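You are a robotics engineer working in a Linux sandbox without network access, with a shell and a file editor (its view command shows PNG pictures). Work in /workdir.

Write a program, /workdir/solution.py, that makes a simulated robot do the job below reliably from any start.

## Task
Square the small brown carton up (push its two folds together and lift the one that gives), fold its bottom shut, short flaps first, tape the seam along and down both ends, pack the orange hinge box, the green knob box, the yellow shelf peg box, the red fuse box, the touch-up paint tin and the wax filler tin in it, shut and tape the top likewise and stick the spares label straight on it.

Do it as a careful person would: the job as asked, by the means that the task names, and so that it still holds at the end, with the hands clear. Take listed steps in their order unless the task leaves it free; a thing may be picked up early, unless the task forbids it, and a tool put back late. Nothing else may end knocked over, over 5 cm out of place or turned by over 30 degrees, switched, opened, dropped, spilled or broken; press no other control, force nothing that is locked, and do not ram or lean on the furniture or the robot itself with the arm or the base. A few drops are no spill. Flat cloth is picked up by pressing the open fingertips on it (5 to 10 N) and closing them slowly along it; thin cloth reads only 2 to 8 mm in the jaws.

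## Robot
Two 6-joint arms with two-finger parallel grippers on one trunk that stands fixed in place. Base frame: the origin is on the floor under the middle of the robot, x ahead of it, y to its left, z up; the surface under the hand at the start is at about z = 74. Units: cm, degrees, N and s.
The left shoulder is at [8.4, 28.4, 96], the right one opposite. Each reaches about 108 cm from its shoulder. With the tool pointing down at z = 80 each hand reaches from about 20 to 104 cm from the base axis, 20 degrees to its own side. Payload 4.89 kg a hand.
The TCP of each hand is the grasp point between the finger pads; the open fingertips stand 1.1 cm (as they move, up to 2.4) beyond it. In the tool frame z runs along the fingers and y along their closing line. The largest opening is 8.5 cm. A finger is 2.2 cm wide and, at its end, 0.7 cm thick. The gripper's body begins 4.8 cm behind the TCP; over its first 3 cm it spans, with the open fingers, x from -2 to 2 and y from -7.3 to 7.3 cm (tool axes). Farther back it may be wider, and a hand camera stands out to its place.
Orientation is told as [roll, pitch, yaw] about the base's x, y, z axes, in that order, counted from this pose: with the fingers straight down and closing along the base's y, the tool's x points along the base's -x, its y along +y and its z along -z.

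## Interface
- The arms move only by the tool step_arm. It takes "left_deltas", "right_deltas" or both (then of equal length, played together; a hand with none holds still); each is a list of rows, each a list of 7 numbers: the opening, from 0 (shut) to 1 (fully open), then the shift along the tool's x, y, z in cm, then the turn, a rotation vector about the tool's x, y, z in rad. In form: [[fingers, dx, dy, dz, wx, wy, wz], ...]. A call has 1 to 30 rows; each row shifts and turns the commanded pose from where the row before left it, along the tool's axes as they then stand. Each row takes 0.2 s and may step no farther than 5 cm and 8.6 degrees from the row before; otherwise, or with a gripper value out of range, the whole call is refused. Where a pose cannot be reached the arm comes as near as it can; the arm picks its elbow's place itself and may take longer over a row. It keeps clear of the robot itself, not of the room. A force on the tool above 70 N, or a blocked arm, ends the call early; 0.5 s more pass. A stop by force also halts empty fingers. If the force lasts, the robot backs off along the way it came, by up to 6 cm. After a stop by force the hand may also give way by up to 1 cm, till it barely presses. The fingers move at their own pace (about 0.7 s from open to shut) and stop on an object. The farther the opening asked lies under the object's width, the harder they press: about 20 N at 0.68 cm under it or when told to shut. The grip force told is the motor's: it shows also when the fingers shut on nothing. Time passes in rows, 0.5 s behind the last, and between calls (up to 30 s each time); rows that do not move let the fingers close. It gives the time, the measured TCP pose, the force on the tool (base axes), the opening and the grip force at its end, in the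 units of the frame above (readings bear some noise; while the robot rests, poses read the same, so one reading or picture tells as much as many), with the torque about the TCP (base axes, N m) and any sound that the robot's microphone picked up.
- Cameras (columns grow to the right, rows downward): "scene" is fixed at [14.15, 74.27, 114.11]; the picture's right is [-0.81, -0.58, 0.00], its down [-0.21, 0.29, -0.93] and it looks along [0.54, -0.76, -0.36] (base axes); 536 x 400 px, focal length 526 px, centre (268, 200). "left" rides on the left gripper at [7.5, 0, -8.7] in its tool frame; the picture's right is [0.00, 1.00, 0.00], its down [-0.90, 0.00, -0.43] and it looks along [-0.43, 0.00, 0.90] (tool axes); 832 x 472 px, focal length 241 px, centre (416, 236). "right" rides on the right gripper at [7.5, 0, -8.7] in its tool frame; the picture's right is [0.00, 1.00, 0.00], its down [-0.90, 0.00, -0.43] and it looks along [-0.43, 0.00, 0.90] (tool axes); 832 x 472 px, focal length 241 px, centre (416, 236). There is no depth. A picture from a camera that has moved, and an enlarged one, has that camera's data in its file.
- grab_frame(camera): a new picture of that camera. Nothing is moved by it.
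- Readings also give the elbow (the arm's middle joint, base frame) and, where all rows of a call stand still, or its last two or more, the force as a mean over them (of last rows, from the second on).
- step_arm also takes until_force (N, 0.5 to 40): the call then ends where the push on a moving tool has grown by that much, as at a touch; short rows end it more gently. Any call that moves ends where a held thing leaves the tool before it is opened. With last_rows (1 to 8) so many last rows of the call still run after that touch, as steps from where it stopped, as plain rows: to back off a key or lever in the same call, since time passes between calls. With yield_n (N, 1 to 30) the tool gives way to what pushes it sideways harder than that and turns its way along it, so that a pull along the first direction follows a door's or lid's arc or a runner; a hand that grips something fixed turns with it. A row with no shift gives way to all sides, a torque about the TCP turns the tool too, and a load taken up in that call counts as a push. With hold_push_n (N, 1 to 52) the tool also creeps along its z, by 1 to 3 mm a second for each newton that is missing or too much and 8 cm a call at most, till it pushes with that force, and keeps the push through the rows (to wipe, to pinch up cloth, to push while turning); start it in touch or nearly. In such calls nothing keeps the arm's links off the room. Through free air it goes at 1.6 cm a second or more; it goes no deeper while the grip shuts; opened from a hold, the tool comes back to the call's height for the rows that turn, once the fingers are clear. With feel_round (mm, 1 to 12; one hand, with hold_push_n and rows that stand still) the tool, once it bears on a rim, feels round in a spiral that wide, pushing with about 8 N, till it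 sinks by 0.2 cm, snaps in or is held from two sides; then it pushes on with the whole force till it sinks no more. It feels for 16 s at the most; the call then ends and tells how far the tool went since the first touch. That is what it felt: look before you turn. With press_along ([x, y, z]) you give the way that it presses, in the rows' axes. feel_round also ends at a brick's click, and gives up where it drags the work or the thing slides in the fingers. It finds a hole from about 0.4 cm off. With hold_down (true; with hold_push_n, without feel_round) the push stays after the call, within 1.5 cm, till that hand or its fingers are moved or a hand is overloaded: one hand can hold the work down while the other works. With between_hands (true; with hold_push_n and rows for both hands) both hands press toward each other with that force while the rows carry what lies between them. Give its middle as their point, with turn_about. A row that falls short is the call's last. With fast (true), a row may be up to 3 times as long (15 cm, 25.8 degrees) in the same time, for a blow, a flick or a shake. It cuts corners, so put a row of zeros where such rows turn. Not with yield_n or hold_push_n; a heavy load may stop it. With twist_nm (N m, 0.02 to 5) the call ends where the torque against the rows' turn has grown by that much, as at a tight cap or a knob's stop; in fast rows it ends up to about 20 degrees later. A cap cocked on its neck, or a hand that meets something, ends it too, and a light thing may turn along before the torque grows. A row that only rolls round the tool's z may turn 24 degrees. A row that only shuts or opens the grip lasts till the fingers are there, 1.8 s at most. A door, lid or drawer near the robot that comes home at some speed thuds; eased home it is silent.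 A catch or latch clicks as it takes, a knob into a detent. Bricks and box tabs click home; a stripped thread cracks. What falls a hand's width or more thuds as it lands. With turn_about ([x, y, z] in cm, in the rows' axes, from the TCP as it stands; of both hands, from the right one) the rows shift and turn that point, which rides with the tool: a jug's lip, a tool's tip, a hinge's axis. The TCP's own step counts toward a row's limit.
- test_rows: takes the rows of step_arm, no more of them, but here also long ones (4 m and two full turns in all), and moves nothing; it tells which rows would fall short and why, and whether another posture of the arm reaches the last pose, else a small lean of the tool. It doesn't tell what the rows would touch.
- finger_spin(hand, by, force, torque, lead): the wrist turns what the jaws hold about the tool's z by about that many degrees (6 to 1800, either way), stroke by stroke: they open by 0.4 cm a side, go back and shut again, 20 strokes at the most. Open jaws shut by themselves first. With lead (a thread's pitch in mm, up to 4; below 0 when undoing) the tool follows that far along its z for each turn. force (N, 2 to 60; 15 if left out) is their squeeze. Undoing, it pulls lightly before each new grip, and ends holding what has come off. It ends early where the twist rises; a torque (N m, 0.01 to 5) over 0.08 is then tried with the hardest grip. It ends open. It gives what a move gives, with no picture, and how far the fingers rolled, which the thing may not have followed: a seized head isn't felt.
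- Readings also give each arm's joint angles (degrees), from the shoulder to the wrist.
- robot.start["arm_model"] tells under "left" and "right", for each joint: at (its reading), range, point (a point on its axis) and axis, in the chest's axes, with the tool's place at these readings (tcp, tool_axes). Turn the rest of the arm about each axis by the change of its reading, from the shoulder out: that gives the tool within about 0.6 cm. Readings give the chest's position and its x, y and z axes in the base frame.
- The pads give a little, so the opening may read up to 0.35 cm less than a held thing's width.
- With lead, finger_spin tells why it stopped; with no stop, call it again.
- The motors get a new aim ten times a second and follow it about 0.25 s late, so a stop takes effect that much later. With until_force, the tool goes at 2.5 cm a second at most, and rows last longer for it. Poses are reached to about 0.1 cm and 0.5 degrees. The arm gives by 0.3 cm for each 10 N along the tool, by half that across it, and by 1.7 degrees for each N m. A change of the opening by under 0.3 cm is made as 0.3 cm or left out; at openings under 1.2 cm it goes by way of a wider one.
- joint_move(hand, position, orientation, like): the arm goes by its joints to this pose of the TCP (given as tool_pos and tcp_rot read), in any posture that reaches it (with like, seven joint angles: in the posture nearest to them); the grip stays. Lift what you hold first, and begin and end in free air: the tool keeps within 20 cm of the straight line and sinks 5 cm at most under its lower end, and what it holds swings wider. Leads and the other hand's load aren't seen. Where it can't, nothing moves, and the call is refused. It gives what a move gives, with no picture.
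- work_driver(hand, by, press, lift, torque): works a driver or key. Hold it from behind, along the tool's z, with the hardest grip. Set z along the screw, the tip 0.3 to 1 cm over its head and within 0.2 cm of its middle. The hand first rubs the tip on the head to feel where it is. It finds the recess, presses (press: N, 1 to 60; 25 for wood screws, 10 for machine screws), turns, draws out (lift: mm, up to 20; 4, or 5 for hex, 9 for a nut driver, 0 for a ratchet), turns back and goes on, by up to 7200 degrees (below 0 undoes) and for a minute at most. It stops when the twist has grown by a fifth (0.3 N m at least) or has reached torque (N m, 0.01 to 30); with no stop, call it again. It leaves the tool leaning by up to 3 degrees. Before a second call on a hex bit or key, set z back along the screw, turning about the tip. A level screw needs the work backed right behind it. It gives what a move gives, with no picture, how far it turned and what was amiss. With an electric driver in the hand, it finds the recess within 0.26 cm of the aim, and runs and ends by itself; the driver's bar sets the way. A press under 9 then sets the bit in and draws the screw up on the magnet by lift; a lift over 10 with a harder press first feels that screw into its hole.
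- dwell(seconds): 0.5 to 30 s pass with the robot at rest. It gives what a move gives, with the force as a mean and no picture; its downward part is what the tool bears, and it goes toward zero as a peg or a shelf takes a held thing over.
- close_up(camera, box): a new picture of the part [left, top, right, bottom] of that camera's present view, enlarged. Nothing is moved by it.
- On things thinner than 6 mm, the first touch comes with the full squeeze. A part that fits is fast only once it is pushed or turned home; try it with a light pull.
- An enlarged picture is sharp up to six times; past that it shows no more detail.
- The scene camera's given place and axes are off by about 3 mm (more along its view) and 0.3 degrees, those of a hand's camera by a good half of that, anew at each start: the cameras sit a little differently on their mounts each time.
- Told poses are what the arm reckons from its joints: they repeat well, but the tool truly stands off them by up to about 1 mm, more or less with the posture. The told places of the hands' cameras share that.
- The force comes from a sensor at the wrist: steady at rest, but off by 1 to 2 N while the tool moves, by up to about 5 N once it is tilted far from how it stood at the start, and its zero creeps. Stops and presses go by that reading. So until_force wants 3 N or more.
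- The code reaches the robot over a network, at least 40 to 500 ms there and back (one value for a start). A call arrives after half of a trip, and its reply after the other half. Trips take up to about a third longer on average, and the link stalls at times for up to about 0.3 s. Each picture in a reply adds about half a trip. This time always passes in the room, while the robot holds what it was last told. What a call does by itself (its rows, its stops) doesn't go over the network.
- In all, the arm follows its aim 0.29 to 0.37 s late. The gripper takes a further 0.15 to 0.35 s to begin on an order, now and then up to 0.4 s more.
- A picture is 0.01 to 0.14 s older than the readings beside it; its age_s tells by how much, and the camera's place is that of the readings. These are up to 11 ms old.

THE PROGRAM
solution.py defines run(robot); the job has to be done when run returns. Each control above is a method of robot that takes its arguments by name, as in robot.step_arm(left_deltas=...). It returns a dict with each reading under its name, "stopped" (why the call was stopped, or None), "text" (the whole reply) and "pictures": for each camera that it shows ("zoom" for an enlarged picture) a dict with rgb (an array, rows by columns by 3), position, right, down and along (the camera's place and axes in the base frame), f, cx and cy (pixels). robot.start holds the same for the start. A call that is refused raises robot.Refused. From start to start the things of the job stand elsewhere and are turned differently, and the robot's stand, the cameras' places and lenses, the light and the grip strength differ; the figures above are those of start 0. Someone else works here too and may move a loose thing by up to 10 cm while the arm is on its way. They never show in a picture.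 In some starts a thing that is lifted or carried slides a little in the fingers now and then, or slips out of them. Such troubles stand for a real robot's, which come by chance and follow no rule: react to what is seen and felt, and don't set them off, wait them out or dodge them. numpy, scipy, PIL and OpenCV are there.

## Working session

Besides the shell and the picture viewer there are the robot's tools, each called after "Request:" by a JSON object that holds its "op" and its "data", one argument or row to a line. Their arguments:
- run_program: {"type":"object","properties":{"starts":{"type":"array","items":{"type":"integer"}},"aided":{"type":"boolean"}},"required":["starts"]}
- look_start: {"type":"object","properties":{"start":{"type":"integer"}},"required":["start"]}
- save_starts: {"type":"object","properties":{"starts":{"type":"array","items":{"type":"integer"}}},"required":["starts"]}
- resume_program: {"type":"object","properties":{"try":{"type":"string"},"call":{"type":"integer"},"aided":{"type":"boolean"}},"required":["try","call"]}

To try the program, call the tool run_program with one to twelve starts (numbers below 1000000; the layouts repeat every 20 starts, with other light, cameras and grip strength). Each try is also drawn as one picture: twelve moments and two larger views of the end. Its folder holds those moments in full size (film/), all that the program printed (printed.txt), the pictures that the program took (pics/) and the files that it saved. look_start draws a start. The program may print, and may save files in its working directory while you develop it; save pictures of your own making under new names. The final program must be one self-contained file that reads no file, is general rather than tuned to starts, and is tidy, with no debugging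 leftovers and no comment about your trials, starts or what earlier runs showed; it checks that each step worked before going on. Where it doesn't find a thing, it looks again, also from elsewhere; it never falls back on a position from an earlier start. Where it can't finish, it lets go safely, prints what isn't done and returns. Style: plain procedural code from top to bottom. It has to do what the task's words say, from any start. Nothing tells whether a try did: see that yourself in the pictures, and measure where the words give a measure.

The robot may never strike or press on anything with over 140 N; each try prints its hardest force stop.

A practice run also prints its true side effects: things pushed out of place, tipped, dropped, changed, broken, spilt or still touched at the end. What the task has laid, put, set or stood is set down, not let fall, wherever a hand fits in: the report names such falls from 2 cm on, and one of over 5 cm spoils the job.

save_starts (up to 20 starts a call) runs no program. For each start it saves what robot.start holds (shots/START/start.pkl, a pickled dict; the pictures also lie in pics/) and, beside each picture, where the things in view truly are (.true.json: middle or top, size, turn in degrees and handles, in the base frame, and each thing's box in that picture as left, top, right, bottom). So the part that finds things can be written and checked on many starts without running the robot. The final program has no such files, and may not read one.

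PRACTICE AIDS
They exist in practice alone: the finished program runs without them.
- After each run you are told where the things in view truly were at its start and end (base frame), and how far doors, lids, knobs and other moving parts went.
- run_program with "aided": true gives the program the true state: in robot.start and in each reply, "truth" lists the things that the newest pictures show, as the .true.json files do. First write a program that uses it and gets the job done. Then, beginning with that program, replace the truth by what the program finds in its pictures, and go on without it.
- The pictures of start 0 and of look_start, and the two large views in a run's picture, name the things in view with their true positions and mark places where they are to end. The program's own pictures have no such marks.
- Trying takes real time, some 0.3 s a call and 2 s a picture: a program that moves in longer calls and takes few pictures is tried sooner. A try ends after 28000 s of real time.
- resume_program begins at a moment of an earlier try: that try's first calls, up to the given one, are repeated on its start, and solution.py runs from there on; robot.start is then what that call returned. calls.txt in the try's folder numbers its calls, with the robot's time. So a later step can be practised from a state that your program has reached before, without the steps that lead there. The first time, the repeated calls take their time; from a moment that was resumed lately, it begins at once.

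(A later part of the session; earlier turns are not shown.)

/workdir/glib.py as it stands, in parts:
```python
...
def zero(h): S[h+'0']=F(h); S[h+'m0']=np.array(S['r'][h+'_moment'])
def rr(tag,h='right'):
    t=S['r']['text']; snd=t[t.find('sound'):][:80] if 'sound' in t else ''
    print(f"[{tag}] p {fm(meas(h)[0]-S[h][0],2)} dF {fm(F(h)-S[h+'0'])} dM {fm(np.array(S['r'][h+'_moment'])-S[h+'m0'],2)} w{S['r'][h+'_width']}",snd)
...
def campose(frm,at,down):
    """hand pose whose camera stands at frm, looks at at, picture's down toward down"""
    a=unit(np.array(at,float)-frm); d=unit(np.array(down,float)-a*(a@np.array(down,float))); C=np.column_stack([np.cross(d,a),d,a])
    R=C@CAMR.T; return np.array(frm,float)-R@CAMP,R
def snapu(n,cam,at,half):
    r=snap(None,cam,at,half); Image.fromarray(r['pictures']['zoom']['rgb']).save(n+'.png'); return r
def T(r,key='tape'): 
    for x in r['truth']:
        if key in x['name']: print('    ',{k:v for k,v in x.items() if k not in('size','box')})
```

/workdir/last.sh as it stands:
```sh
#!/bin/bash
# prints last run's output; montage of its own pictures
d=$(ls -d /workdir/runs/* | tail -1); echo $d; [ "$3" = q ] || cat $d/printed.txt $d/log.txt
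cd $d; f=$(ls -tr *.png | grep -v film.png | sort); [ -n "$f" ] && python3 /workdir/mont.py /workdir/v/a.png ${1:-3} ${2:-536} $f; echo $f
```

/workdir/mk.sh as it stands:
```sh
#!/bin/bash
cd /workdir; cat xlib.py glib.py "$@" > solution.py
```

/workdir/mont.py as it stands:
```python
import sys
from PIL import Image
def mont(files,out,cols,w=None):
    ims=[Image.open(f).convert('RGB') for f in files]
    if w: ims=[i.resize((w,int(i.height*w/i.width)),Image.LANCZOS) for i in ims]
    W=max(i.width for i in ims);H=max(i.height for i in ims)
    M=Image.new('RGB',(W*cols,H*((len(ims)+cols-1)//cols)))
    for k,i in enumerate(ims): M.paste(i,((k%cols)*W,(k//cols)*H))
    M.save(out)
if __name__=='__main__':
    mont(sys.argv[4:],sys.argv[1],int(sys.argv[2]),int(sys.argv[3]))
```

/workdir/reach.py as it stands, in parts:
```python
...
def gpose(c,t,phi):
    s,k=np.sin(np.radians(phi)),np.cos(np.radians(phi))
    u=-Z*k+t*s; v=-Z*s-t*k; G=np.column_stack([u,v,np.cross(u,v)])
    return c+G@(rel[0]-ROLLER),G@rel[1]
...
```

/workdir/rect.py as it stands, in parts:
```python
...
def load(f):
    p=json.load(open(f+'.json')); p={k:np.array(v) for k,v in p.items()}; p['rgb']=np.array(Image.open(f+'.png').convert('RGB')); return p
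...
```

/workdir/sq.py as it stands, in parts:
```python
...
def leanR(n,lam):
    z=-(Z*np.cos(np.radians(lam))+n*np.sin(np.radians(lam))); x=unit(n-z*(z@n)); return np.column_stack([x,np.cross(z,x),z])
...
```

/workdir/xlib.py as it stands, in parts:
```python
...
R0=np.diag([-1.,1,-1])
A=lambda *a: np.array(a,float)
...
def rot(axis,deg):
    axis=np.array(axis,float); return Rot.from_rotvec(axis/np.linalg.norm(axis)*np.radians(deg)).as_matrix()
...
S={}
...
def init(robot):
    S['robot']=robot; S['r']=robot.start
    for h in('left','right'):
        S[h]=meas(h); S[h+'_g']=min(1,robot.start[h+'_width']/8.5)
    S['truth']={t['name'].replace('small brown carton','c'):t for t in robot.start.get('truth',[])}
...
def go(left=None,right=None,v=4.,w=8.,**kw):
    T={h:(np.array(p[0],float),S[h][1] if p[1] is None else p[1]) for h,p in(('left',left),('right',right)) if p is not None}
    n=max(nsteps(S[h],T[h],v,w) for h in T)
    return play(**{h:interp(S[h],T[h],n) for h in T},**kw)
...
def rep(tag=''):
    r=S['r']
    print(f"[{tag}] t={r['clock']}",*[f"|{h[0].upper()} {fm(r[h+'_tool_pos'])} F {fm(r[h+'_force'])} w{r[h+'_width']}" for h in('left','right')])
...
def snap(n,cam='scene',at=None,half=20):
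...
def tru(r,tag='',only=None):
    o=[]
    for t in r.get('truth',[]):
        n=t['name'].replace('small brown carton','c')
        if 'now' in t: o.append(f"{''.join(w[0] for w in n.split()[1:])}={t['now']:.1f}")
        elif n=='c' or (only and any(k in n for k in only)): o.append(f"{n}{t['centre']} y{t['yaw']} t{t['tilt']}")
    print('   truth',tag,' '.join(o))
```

View /workdir/v/a.png

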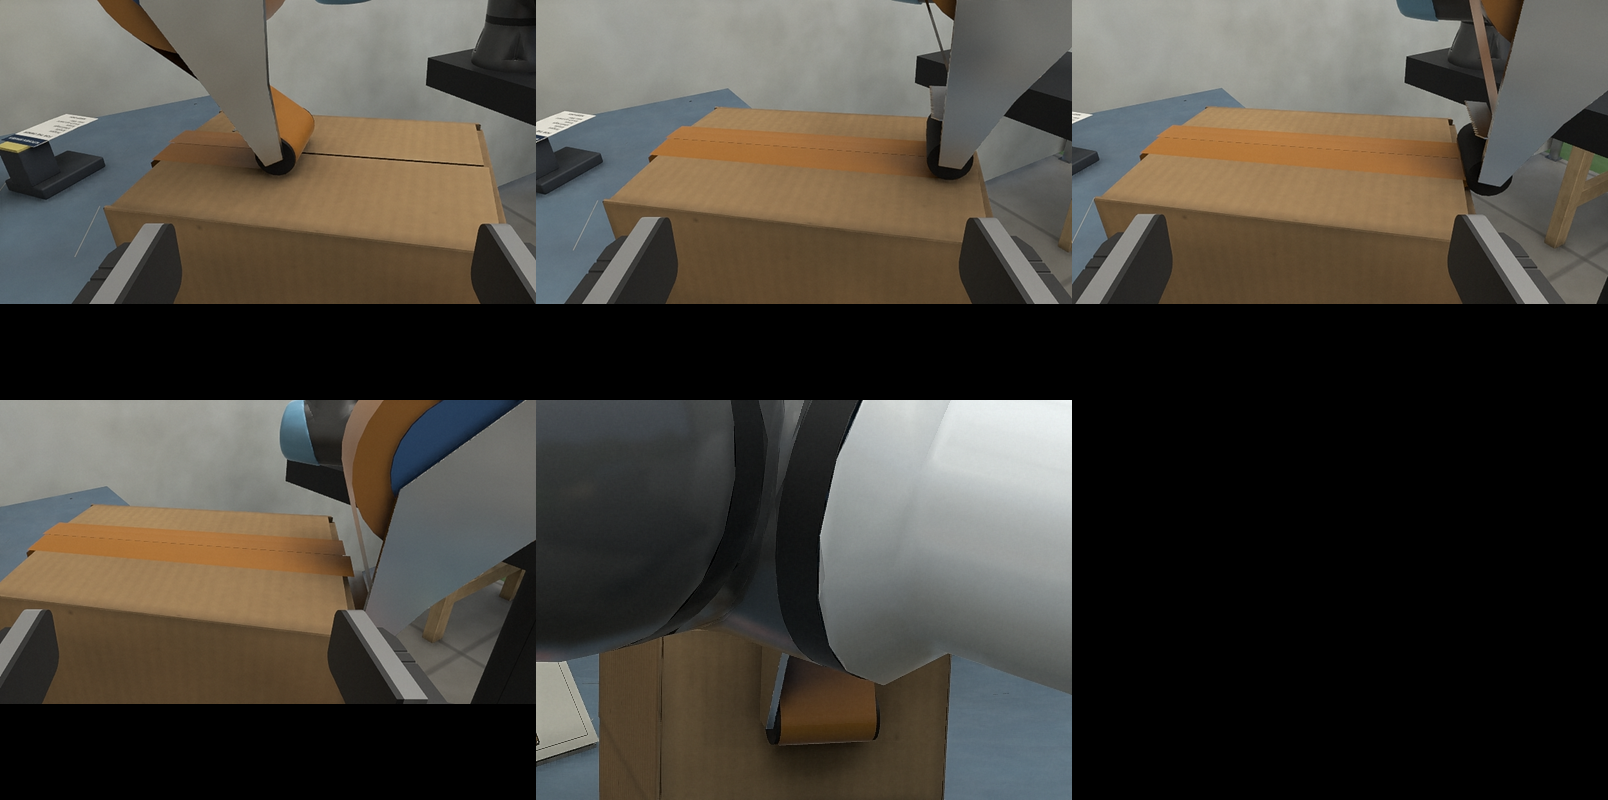

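```bash
cd /workdir && cat > e11.py <<'EOF'
def run(robot):
    init(robot); S['left_g']=1; S['right_g']=0
    S['rel']=(A(3.37,-.03,.28),rot(Y,-1)@R0)
    M=A(70.0,-4.9,91.85); t=rot(Z,49)@Y; w=np.cross(Z,t)
    S['right']=gpose(M+t*9+Z*.85,t,-40); zero('right'); S['right0']=S['right0']-A(.6,.6,6.3); S['rightm0']-=A(-.24,-.59,.05)
    R=leanR(-w,35); hold=lambda s,z:(M+t*s-w*4+Z*(z+.6)-R[:,2]*1.9,R)
    go(left=hold(-1,8),lg=.7); go(left=hold(-1,2)); zero('left')
    go(left=hold(-1,-.6),v=.5); rr('hold','left')
    for a in(70,45,20,0):
        k=np.radians(a); go(right=gpose(M+t*10.15-Z*.7+1.45*(t*np.cos(k)+Z*np.sin(k)),t,-45),v=.4); rr(f'corner{a}')
    for z in(-2,-3.5,-5,-6):
        go(right=gpose(M+t*11.55+Z*z,t,-45),v=.4); rr(f'down{z}')
    T(snap(None,at=M,half=14))
    for d in(.5,1,2,4,8):
        go(right=gpose(M+t*(11.55+d)-Z*6,t,-45),v=.4); rr(f'away{d}')
    go(right=gpose(M+t*20+Z*15,t,-45)); rr('up')
    go(right=gpose(M-t*5+w*25+Z*15,t,-10)); rr('off')
    l=(S['left'][0]+Z*6,None)
    if go(left=l,v=1)['stopped']: go(left=l,v=1)
    go(left=campose(M+t*24-w*8+Z*10,M+t*10-Z*3,-Z),lg=1); rep('cam')
    tru(snapu('a0','left',M+t*10-Z*3,8))
    go(left=campose(M-t*8-w*25+Z*14,M,-Z))
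    go(left=campose(M-t*22-w*16+Z*8,M-t*10-Z*3,-Z),lg=1); rep('cam')
    tru(snapu('a1','left',M-t*10-Z*3,8))
EOF
./mk.sh sq.py e11.py
```

```text
(no output)
```

Request:
{"op": "resume_program", "data": {
  "try": "runs/028_start3",
  "call": 133,
  "aided": true
}}

```text
start 3: the program ran to its end; ended at 294 s after 26 calls; force stops 0; side effects: spares gun is still touched; picture: runs/029_start3/film.png
truly, at the start (base frame, cm): small brown carton middle [71.9, 0.1, 74.2], turned -90.0 degrees; orange hinge box middle [73.1, 18.4, 75.8], turned 17.0 degrees; small brown carton inside top [67.5, 0.1, 81.6], turned -90.0 degrees; green knob box middle [68.4, 28.8, 75.8], turned -98.0 degrees; yellow shelf peg box middle [85.2, 32.7, 75.3], turned -114.0 degrees; red fuse box middle [63.9, 18.2, 75.4], turned -167.0 degrees; touch-up paint tin middle [84.5, 16.4, 76.0], turned -20.0 degrees; wax filler tin middle [97.4, 32.5, 75.2], turned 23.0 degrees; spares label middle [89.5, -52.2, 81.5], turned -51.0 degrees; blue tape gun middle [76.5, -35.8, 76.9], turned -1.0 degrees; small brown carton right bottom flap middle [63.7, -17.7, 74.4], turned to -0.0 degrees (shut 90.0, open 0.0); small brown carton back wall middle [72.0, -14.4, 75.1], turned to 178.0 degrees (shut 90.0, open 0.0); small brown carton back bottom flap middle [63.3, -14.5, 75.1], turned to 0.0 degrees (shut 90.0, open 0.0); small brown carton back top flap middle [80.8, -14.4, 75.1], turned to 0.0 degrees (shut 90.0, open 0.0); label dispenser middle [90.6, -51.3, 77.7], turned -51.0 degrees; small brown carton front bottom flap middle [63.2, 0.0, 74.2], turned to 0.0 degrees (shut 90.0, open 0.0)
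truly, at the end (base frame, cm): small brown carton middle [64.2, -9.9, 86.4], turned -43.0 degrees; orange hinge box middle [73.1, 18.4, 75.8], turned 17.0 degrees; small brown carton inside top [69.3, -4.5, 90.9], turned -43.0 degrees; green knob box middle [70.0, 29.2, 75.8], turned -99.0 degrees; yellow shelf peg box middle [89.1, 31.4, 75.3], turned -115.0 degrees; red fuse box middle [63.9, 18.2, 75.4], turned -167.0 degrees; touch-up paint tin middle [84.5, 16.4, 76.0], turned -20.0 degrees; wax filler tin middle [97.4, 32.5, 75.2], turned 23.0 degrees; spares label middle [89.5, -52.2, 81.5], turned -51.0 degrees; blue tape gun middle [59.6, -28.5, 121.3], turned -33.0 degrees; small brown carton back wall middle [74.3, 1.1, 86.4], turned to 89.1 degrees (shut 90.0, open 0.0); small brown carton back bottom flap middle [71.7, -1.6, 91.6], turned to 87.7 degrees (shut 90.0, open 0.0); small brown carton right bottom flap middle [74.3, -9.3, 91.0], turned to 91.6 degrees (shut 90.0, open 0.0); small brown carton left bottom flap middle [64.2, 0.4, 91.1], turned to 90.0 degrees (shut 90.0, open 0.0); small brown carton right wall middle [77.0, -11.7, 86.4], turned to 90.9 degrees (shut 90.0, open 0.0); small brown carton front bottom flap middle [66.8, -7.2, 91.6], turned to 87.6 degrees (shut 90.0, open 0.0)
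truly, parts that move: small brown carton right bottom flap turns from 90 (shut) to 0 (open) degrees: -0 at the start, -0 to 91.6 on the way, 91.6 at the end; small brown carton back wall turns from 90 (shut) to 0 (open) degrees: 178 at the start, 89.1 to 178 on the way, 89.1 at the end; small brown carton back bottom flap turns from 90 (shut) to 0 (open) degrees: 0 at the start, 0 to 87.7 on the way, 87.7 at the end; small brown carton back top flap turns from 90 (shut) to 0 (open) degrees: 0 at the start, -0.4 to 1 on the way, 0.4 at the end; small brown carton front bottom flap turns from 90 (shut) to 0 (open) degrees: 0 at the start, 0 to 87.6 on the way, 87.6 at the end; small brown carton left bottom flap turns from 90 (shut) to 0 (open) degrees: 90.5 at the start, 90 to 90.5 on the way, 90 at the end; small brown carton left wall turns from 90 (shut) to 0 (open) degrees: 90.9 at the start, 90.9 to 90.9 on the way, 90.9 at the end; small brown carton left top flap turns from 90 (shut) to 0 (open) degrees: -0 at the start, -0 to -0 on the way, -0 at the end
```

```bash
cd /workdir && ./last.sh 2 800
```

```text
/workdir/runs/029_start3
[hold] p 3.56,1.80,4.24 dF -0.4,-0.1,0.1 dM 0.00,-0.03,0.04 w5.93 
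[corner70] p 0.08,-0.02,0.26 dF 0.5,-0.5,6.8 dM -0.46,-0.74,0.03 w2.2 
[corner45] p 0.09,-0.02,0.35 dF 0.3,-0.7,8.7 dM -0.64,-0.84,0.03 w2.24 
[corner20] p 0.12,-0.04,0.34 dF 0.3,-0.1,9.3 dM -0.69,-0.90,0.02 w2.32 
[corner0] p 0.04,-0.01,0.37 dF -0.3,0.9,9.4 dM -0.61,-0.87,0.02 w2.39 
[down-2] p 0.05,-0.03,0.37 dF -1.2,0.9,10.7 dM -0.81,-0.99,-0.09 w2.58 
[down-3.5] p 0.06,-0.04,0.41 dF -0.9,0.2,10.9 dM -0.91,-1.12,-0.02 w2.85 
[down-5] p 0.02,-0.08,0.43 dF -0.8,1.0,11.2 dM -0.99,-1.27,0.04 w3.12 
[down-6] p -0.02,-0.11,0.37 dF -0.7,1.2,12.0 dM -1.12,-1.39,0.06 w3.31 
     {'name': 'blue tape gun', 'centre': [56.7, 6.3, 102.4], 'yaw': -42.0, 'tilt': 89, 'foot_top_z': [91.5, 113.3], 'handles': [[49.7, 12.6, 103.8]]}
[away0.5] p 0.06,-0.11,0.30 dF 1.0,-0.9,10.2 dM -1.11,-1.47,0.06 w3.31 
[away1] p 0.07,-0.12,0.28 dF 1.5,-0.6,10.1 dM -1.11,-1.44,0.04 w3.31 
[away2] p -0.02,-0.10,0.28 dF 1.1,-0.8,9.9 dM -1.08,-1.43,0.01 w3.31 
[away4] p 0.13,-0.09,0.29 dF 0.5,-0.5,9.7 dM -1.06,-1.42,-0.07 w3.31 
[away8] p 0.05,-0.00,0.27 dF -1.4,0.8,9.3 dM -0.85,-1.07,-0.07 w3.31 
[up] p 0.25,-0.01,0.07 dF -0.1,0.3,-0.4 dM 0.15,0.09,-0.03 w2.36 
[off] p 0.40,0.04,0.06 dF 0.5,0.3,-0.6 dM 0.09,-0.04,0.01 w2.2 
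   stopped: stopped in row 12 (left hand): the arm was blocked (forearm on somethi
[cam] t=289.7 |L 77.9,7.3,93.2 F 0.1,0.0,-1.8 w8.51 |R 57.2,-26.9,127.5 F -0.7,0.9,-2.6 w2.2
   truth  c[64.2, -9.9, 86.4] y-43.0 t90 bw=89.1 bbf=87.7 lbf=90.0 btf=0.4 lw=90.9 fbf=87.6 rw=90.9
   stopped: stopped in row 3 (left hand): the arm was blocked (forearm on somethin
[cam] t=293.7 |L 82.6,4.8,94.6 F 0.3,0.2,-3.1 w8.51 |R 57.2,-26.9,127.5 F -0.5,0.6,-2.9 w2.2
   truth  c[64.2, -9.9, 86.4] y-43.0 t90 bw=89.1 bbf=87.7 rbf=91.6 lbf=90.0 rw=90.9 btf=0.4
a0.png a1.png
```

View /workdir/v/a.png

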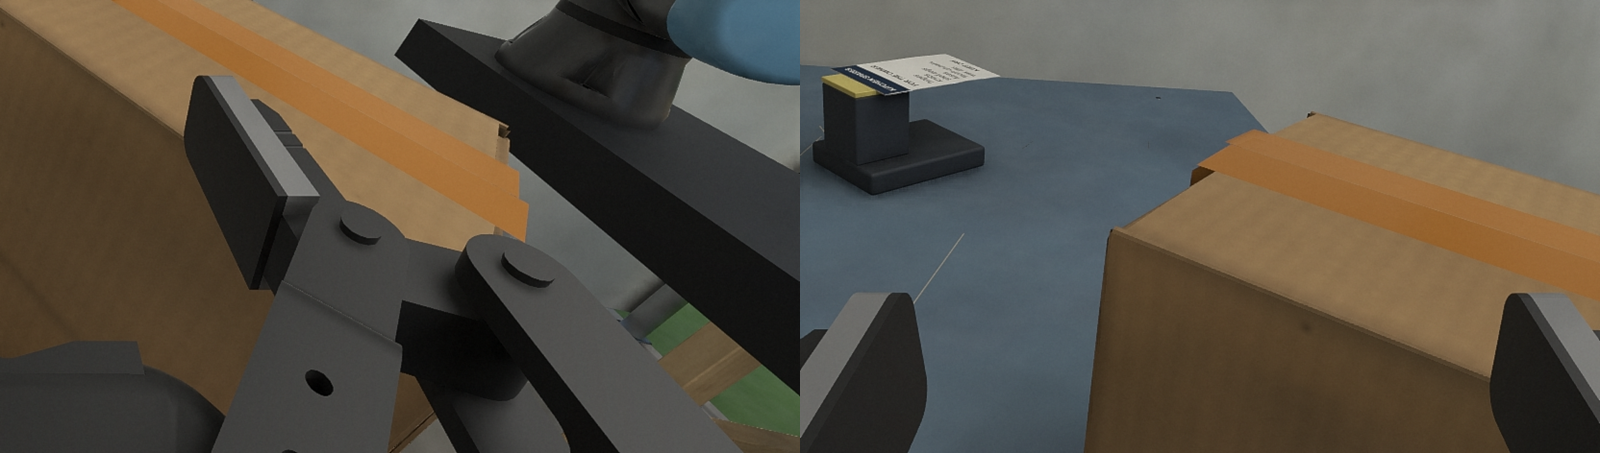

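View /workdir/runs/029_start3/film.png

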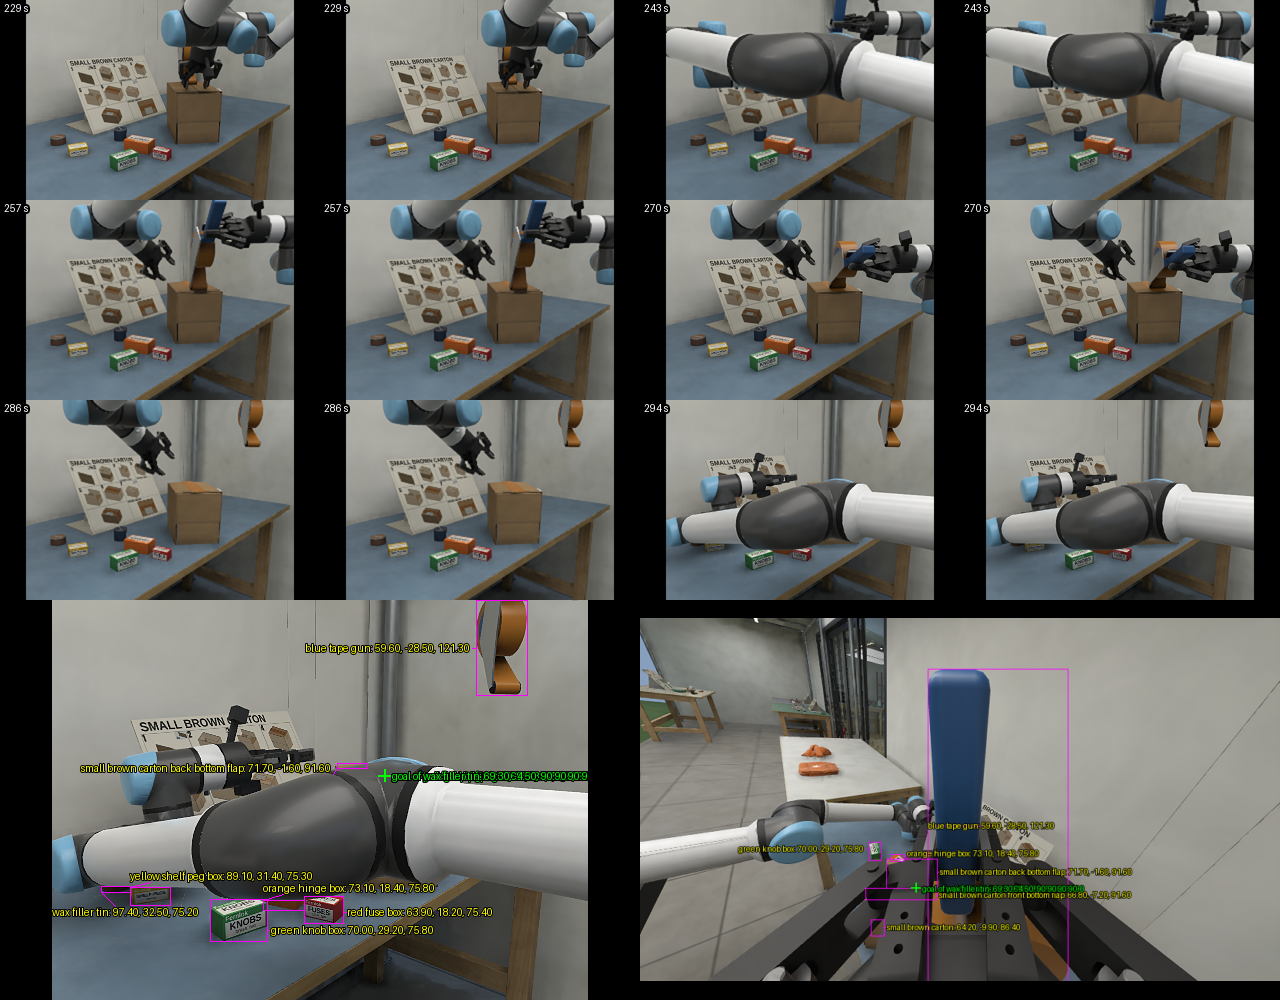

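```bash
cd /workdir && cat kin.py reach.py; python3 -c "
import pickle
s=pickle.load(open('shots/0/start.pkl','rb'))
import pprint; pprint.pprint(s['arm_model'],width=200,compact=True)"
```

```text
import numpy as np,pickle
from scipy.spatial.transform import Rotation as Rot
np.set_printoptions(precision=1,suppress=True,linewidth=200)
D=pickle.load(open('/workdir/shots/0/start.pkl','rb')); M=D['arm_model']; CH=np.array([0,0,96.])
J=[0,1,3,4,5,6]
R0=np.diag([-1.,1,-1])
def ori(*r): return Rot.from_euler('xyz',r,degrees=True).as_matrix()@R0
def rot(axis,deg):
    axis=np.array(axis,float); return Rot.from_rotvec(axis/np.linalg.norm(axis)*np.radians(deg)).as_matrix()
X,Y,Z=np.eye(3); A=lambda *a: np.array(a,float)
def unit(v): return np.array(v,float)/np.linalg.norm(v)
def axes(z,y):
    z=unit(z); y=unit(np.array(y,float)-z*(z@np.array(y,float))); return np.column_stack([np.cross(y,z),y,z])
def rod(a,t):
    K=np.array([[0,-a[2],a[1]],[a[2],0,-a[0]],[-a[1],a[0],0]]); return np.eye(3)+np.sin(t)*K+(1-np.cos(t))*K@K
def fk(h,q):
    m=M[h]; R=np.eye(3); t=CH.copy(); P=[];Ax=[]
    for k,j in enumerate(J):
        a=unit(m['axis'][j]); p=np.array(m['point'][j]); P.append(R@p+t); Ax.append(R@a)
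        r=rod(a,np.radians(q[k]-m['at'][j])); t=R@(p-r@p)+t; R=R@r
    return R@np.array(m['tcp'])+t,R@np.array(m['tool_axes']).T,np.array(P),np.array(Ax)
def home(h): return np.array([M[h]['at'][j] for j in J])
LIM=np.array([M['left']['range'][j] for j in J])
def ik(h,p,R,q=None,it=60):
    q=home(h) if q is None else np.array(q,float)
    for i in range(it):
        a,Ra,P,Ax=fk(h,q); e=np.r_[p-a,20*Rot.from_matrix(R@Ra.T).as_rotvec()]
        if np.linalg.norm(e)<.01: break
        Jm=np.vstack([np.cross(Ax,a-P).T,20*Ax.T]); d=Jm.T@np.linalg.solve(Jm@Jm.T+.5*np.eye(6),e)
        d*=min(1,.3/np.abs(d).max()); q=q+np.degrees(d)
    return q,np.linalg.norm(e)
def track(h,poses,q=None):
    q=home(h) if q is None else q; out=[]
    for p,R in poses:
        a,Ra=fk(h,q)[:2]; dv=Rot.from_matrix(Ra.T@R).as_rotvec(); n=int(max(np.linalg.norm(dv)/.15,np.linalg.norm(p-a)/5))+1
        for k in range(1,n+1): q,e=ik(h,a+(p-a)*k/n,Ra@Rot.from_rotvec(dv*k/n).as_matrix(),q,20)
        out.append((q,e))
    return out
def show(h,poses,q=None):
    for (p,R),(q,e) in zip(poses,track(h,poses,q)):
        P=fk(h,q)[2]
        print(p,'q',q,'ERR' if e>.1 else '','LIM' if ((q<LIM[:,0])|(q>LIM[:,1])).any() else '','elb',P[2],'w1',P[3],'w2',P[4])
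    return q
from kin import *
ROLLER=A(23.7,-3.1,0); rel=(A(2.52,0,-.59),rot(Y,-37)@R0)
def gpose(c,t,phi):
    s,k=np.sin(np.radians(phi)),np.cos(np.radians(phi))
    u=-Z*k+t*s; v=-Z*s-t*k; G=np.column_stack([u,v,np.cross(u,v)])
    return c+G@(rel[0]-ROLLER),G@rel[1]
if __name__=='__main__':
  for tau in(0,30,45,60,75,90):
    t=rot(Z,tau)@Y
    for x,y in[(60,-5),(60,12),(72,-5),(80,8),(76,16)]:
        o=''
        for top in(91.85,84.8):
            M=A(x,y,top)
            P=[gpose(M-t*12+Z*8,t,0),gpose(M-t*12-Z*5,t,0),gpose(M+Z*1.2,t,-20),gpose(M+t*12-Z*5,t,-50),gpose(M+t*12-Z*5,t,-70)]
            for (q,e) in track('right',P):
                o+=' E' if e>.1 else ' L' if ((q<LIM[:,0])|(q>LIM[:,1])).any() else ' .'
                o+=f'{q[2]:3.0f}/{q[4]:3.0f}'
            o+=' |'
        print(tau,(x,y),o)
{'left': {'at': [-9.83, -6.9, 0.0, 107.73, 100.79, 90.03, -9.89],
          'axis': [[0.0, 0.0, -1.0], [-0.1707, 0.9853, 0.0], [0.0, 0.0, 0.0], [-0.1707, 0.9853, 0.0], [0.1707, -0.9853, 0.0], [0.9853, 0.1707, -0.0008], [0.0008, -0.0003, 1.0]],
          'point': [[6.0, 42.0, 0.0], [8.36, 28.4, 0.0], [8.36, 28.4, 0.0], [1.09, 40.44, 42.19], [39.03, 47.01, 34.82], [41.2, 34.5, 34.82], [51.04, 36.21, 24.82]],
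          'range': [[-170.0, 170.0], [-95.0, 112.0], [0.0, 0.0], [2.0, 164.0], [-66.0, 273.0], [-170.0, 170.0], [-175.0, 175.0]],
          'slides': [False, False, False, False, False, False, False],
          'tcp': [51.03, 36.21, 10.61],
          'tool_axes': [[-1.0, 0.0011, 0.0008], [0.0011, 1.0, 0.0003], [-0.0008, 0.0003, -1.0]]},
 'right': {'at': [11.27, 2.39, 0.0, 98.31, 100.68, 89.97, 11.28],
           'axis': [[0.0, 0.0, 1.0], [-0.1954, 0.9807, 0.0], [0.0, 0.0, 0.0], [-0.1954, 0.9807, 0.0], [0.1954, -0.9807, 0.0], [-0.9807, -0.1954, 0.0003], [-0.0004, 0.0005, -1.0]],
           'point': [[6.0, -42.0, 0.0], [3.3, -28.47, 0.0], [3.3, -28.47, 0.0], [7.6, -40.97, 42.46], [45.38, -33.44, 35.19], [42.9, -20.99, 35.19], [52.7, -19.03, 25.18]],
           'range': [[-170.0, 170.0], [-95.0, 112.0], [0.0, 0.0], [2.0, 164.0], [-66.0, 273.0], [-170.0, 170.0], [-175.0, 175.0]],
           'slides': [False, False, False, False, False, False, False],
           'tcp': [52.7, -19.02, 10.98],
           'tool_axes': [[-1.0, 0.0002, 0.0004], [0.0002, 1.0, 0.0005], [-0.0004, 0.0005, -1.0]]}}
```

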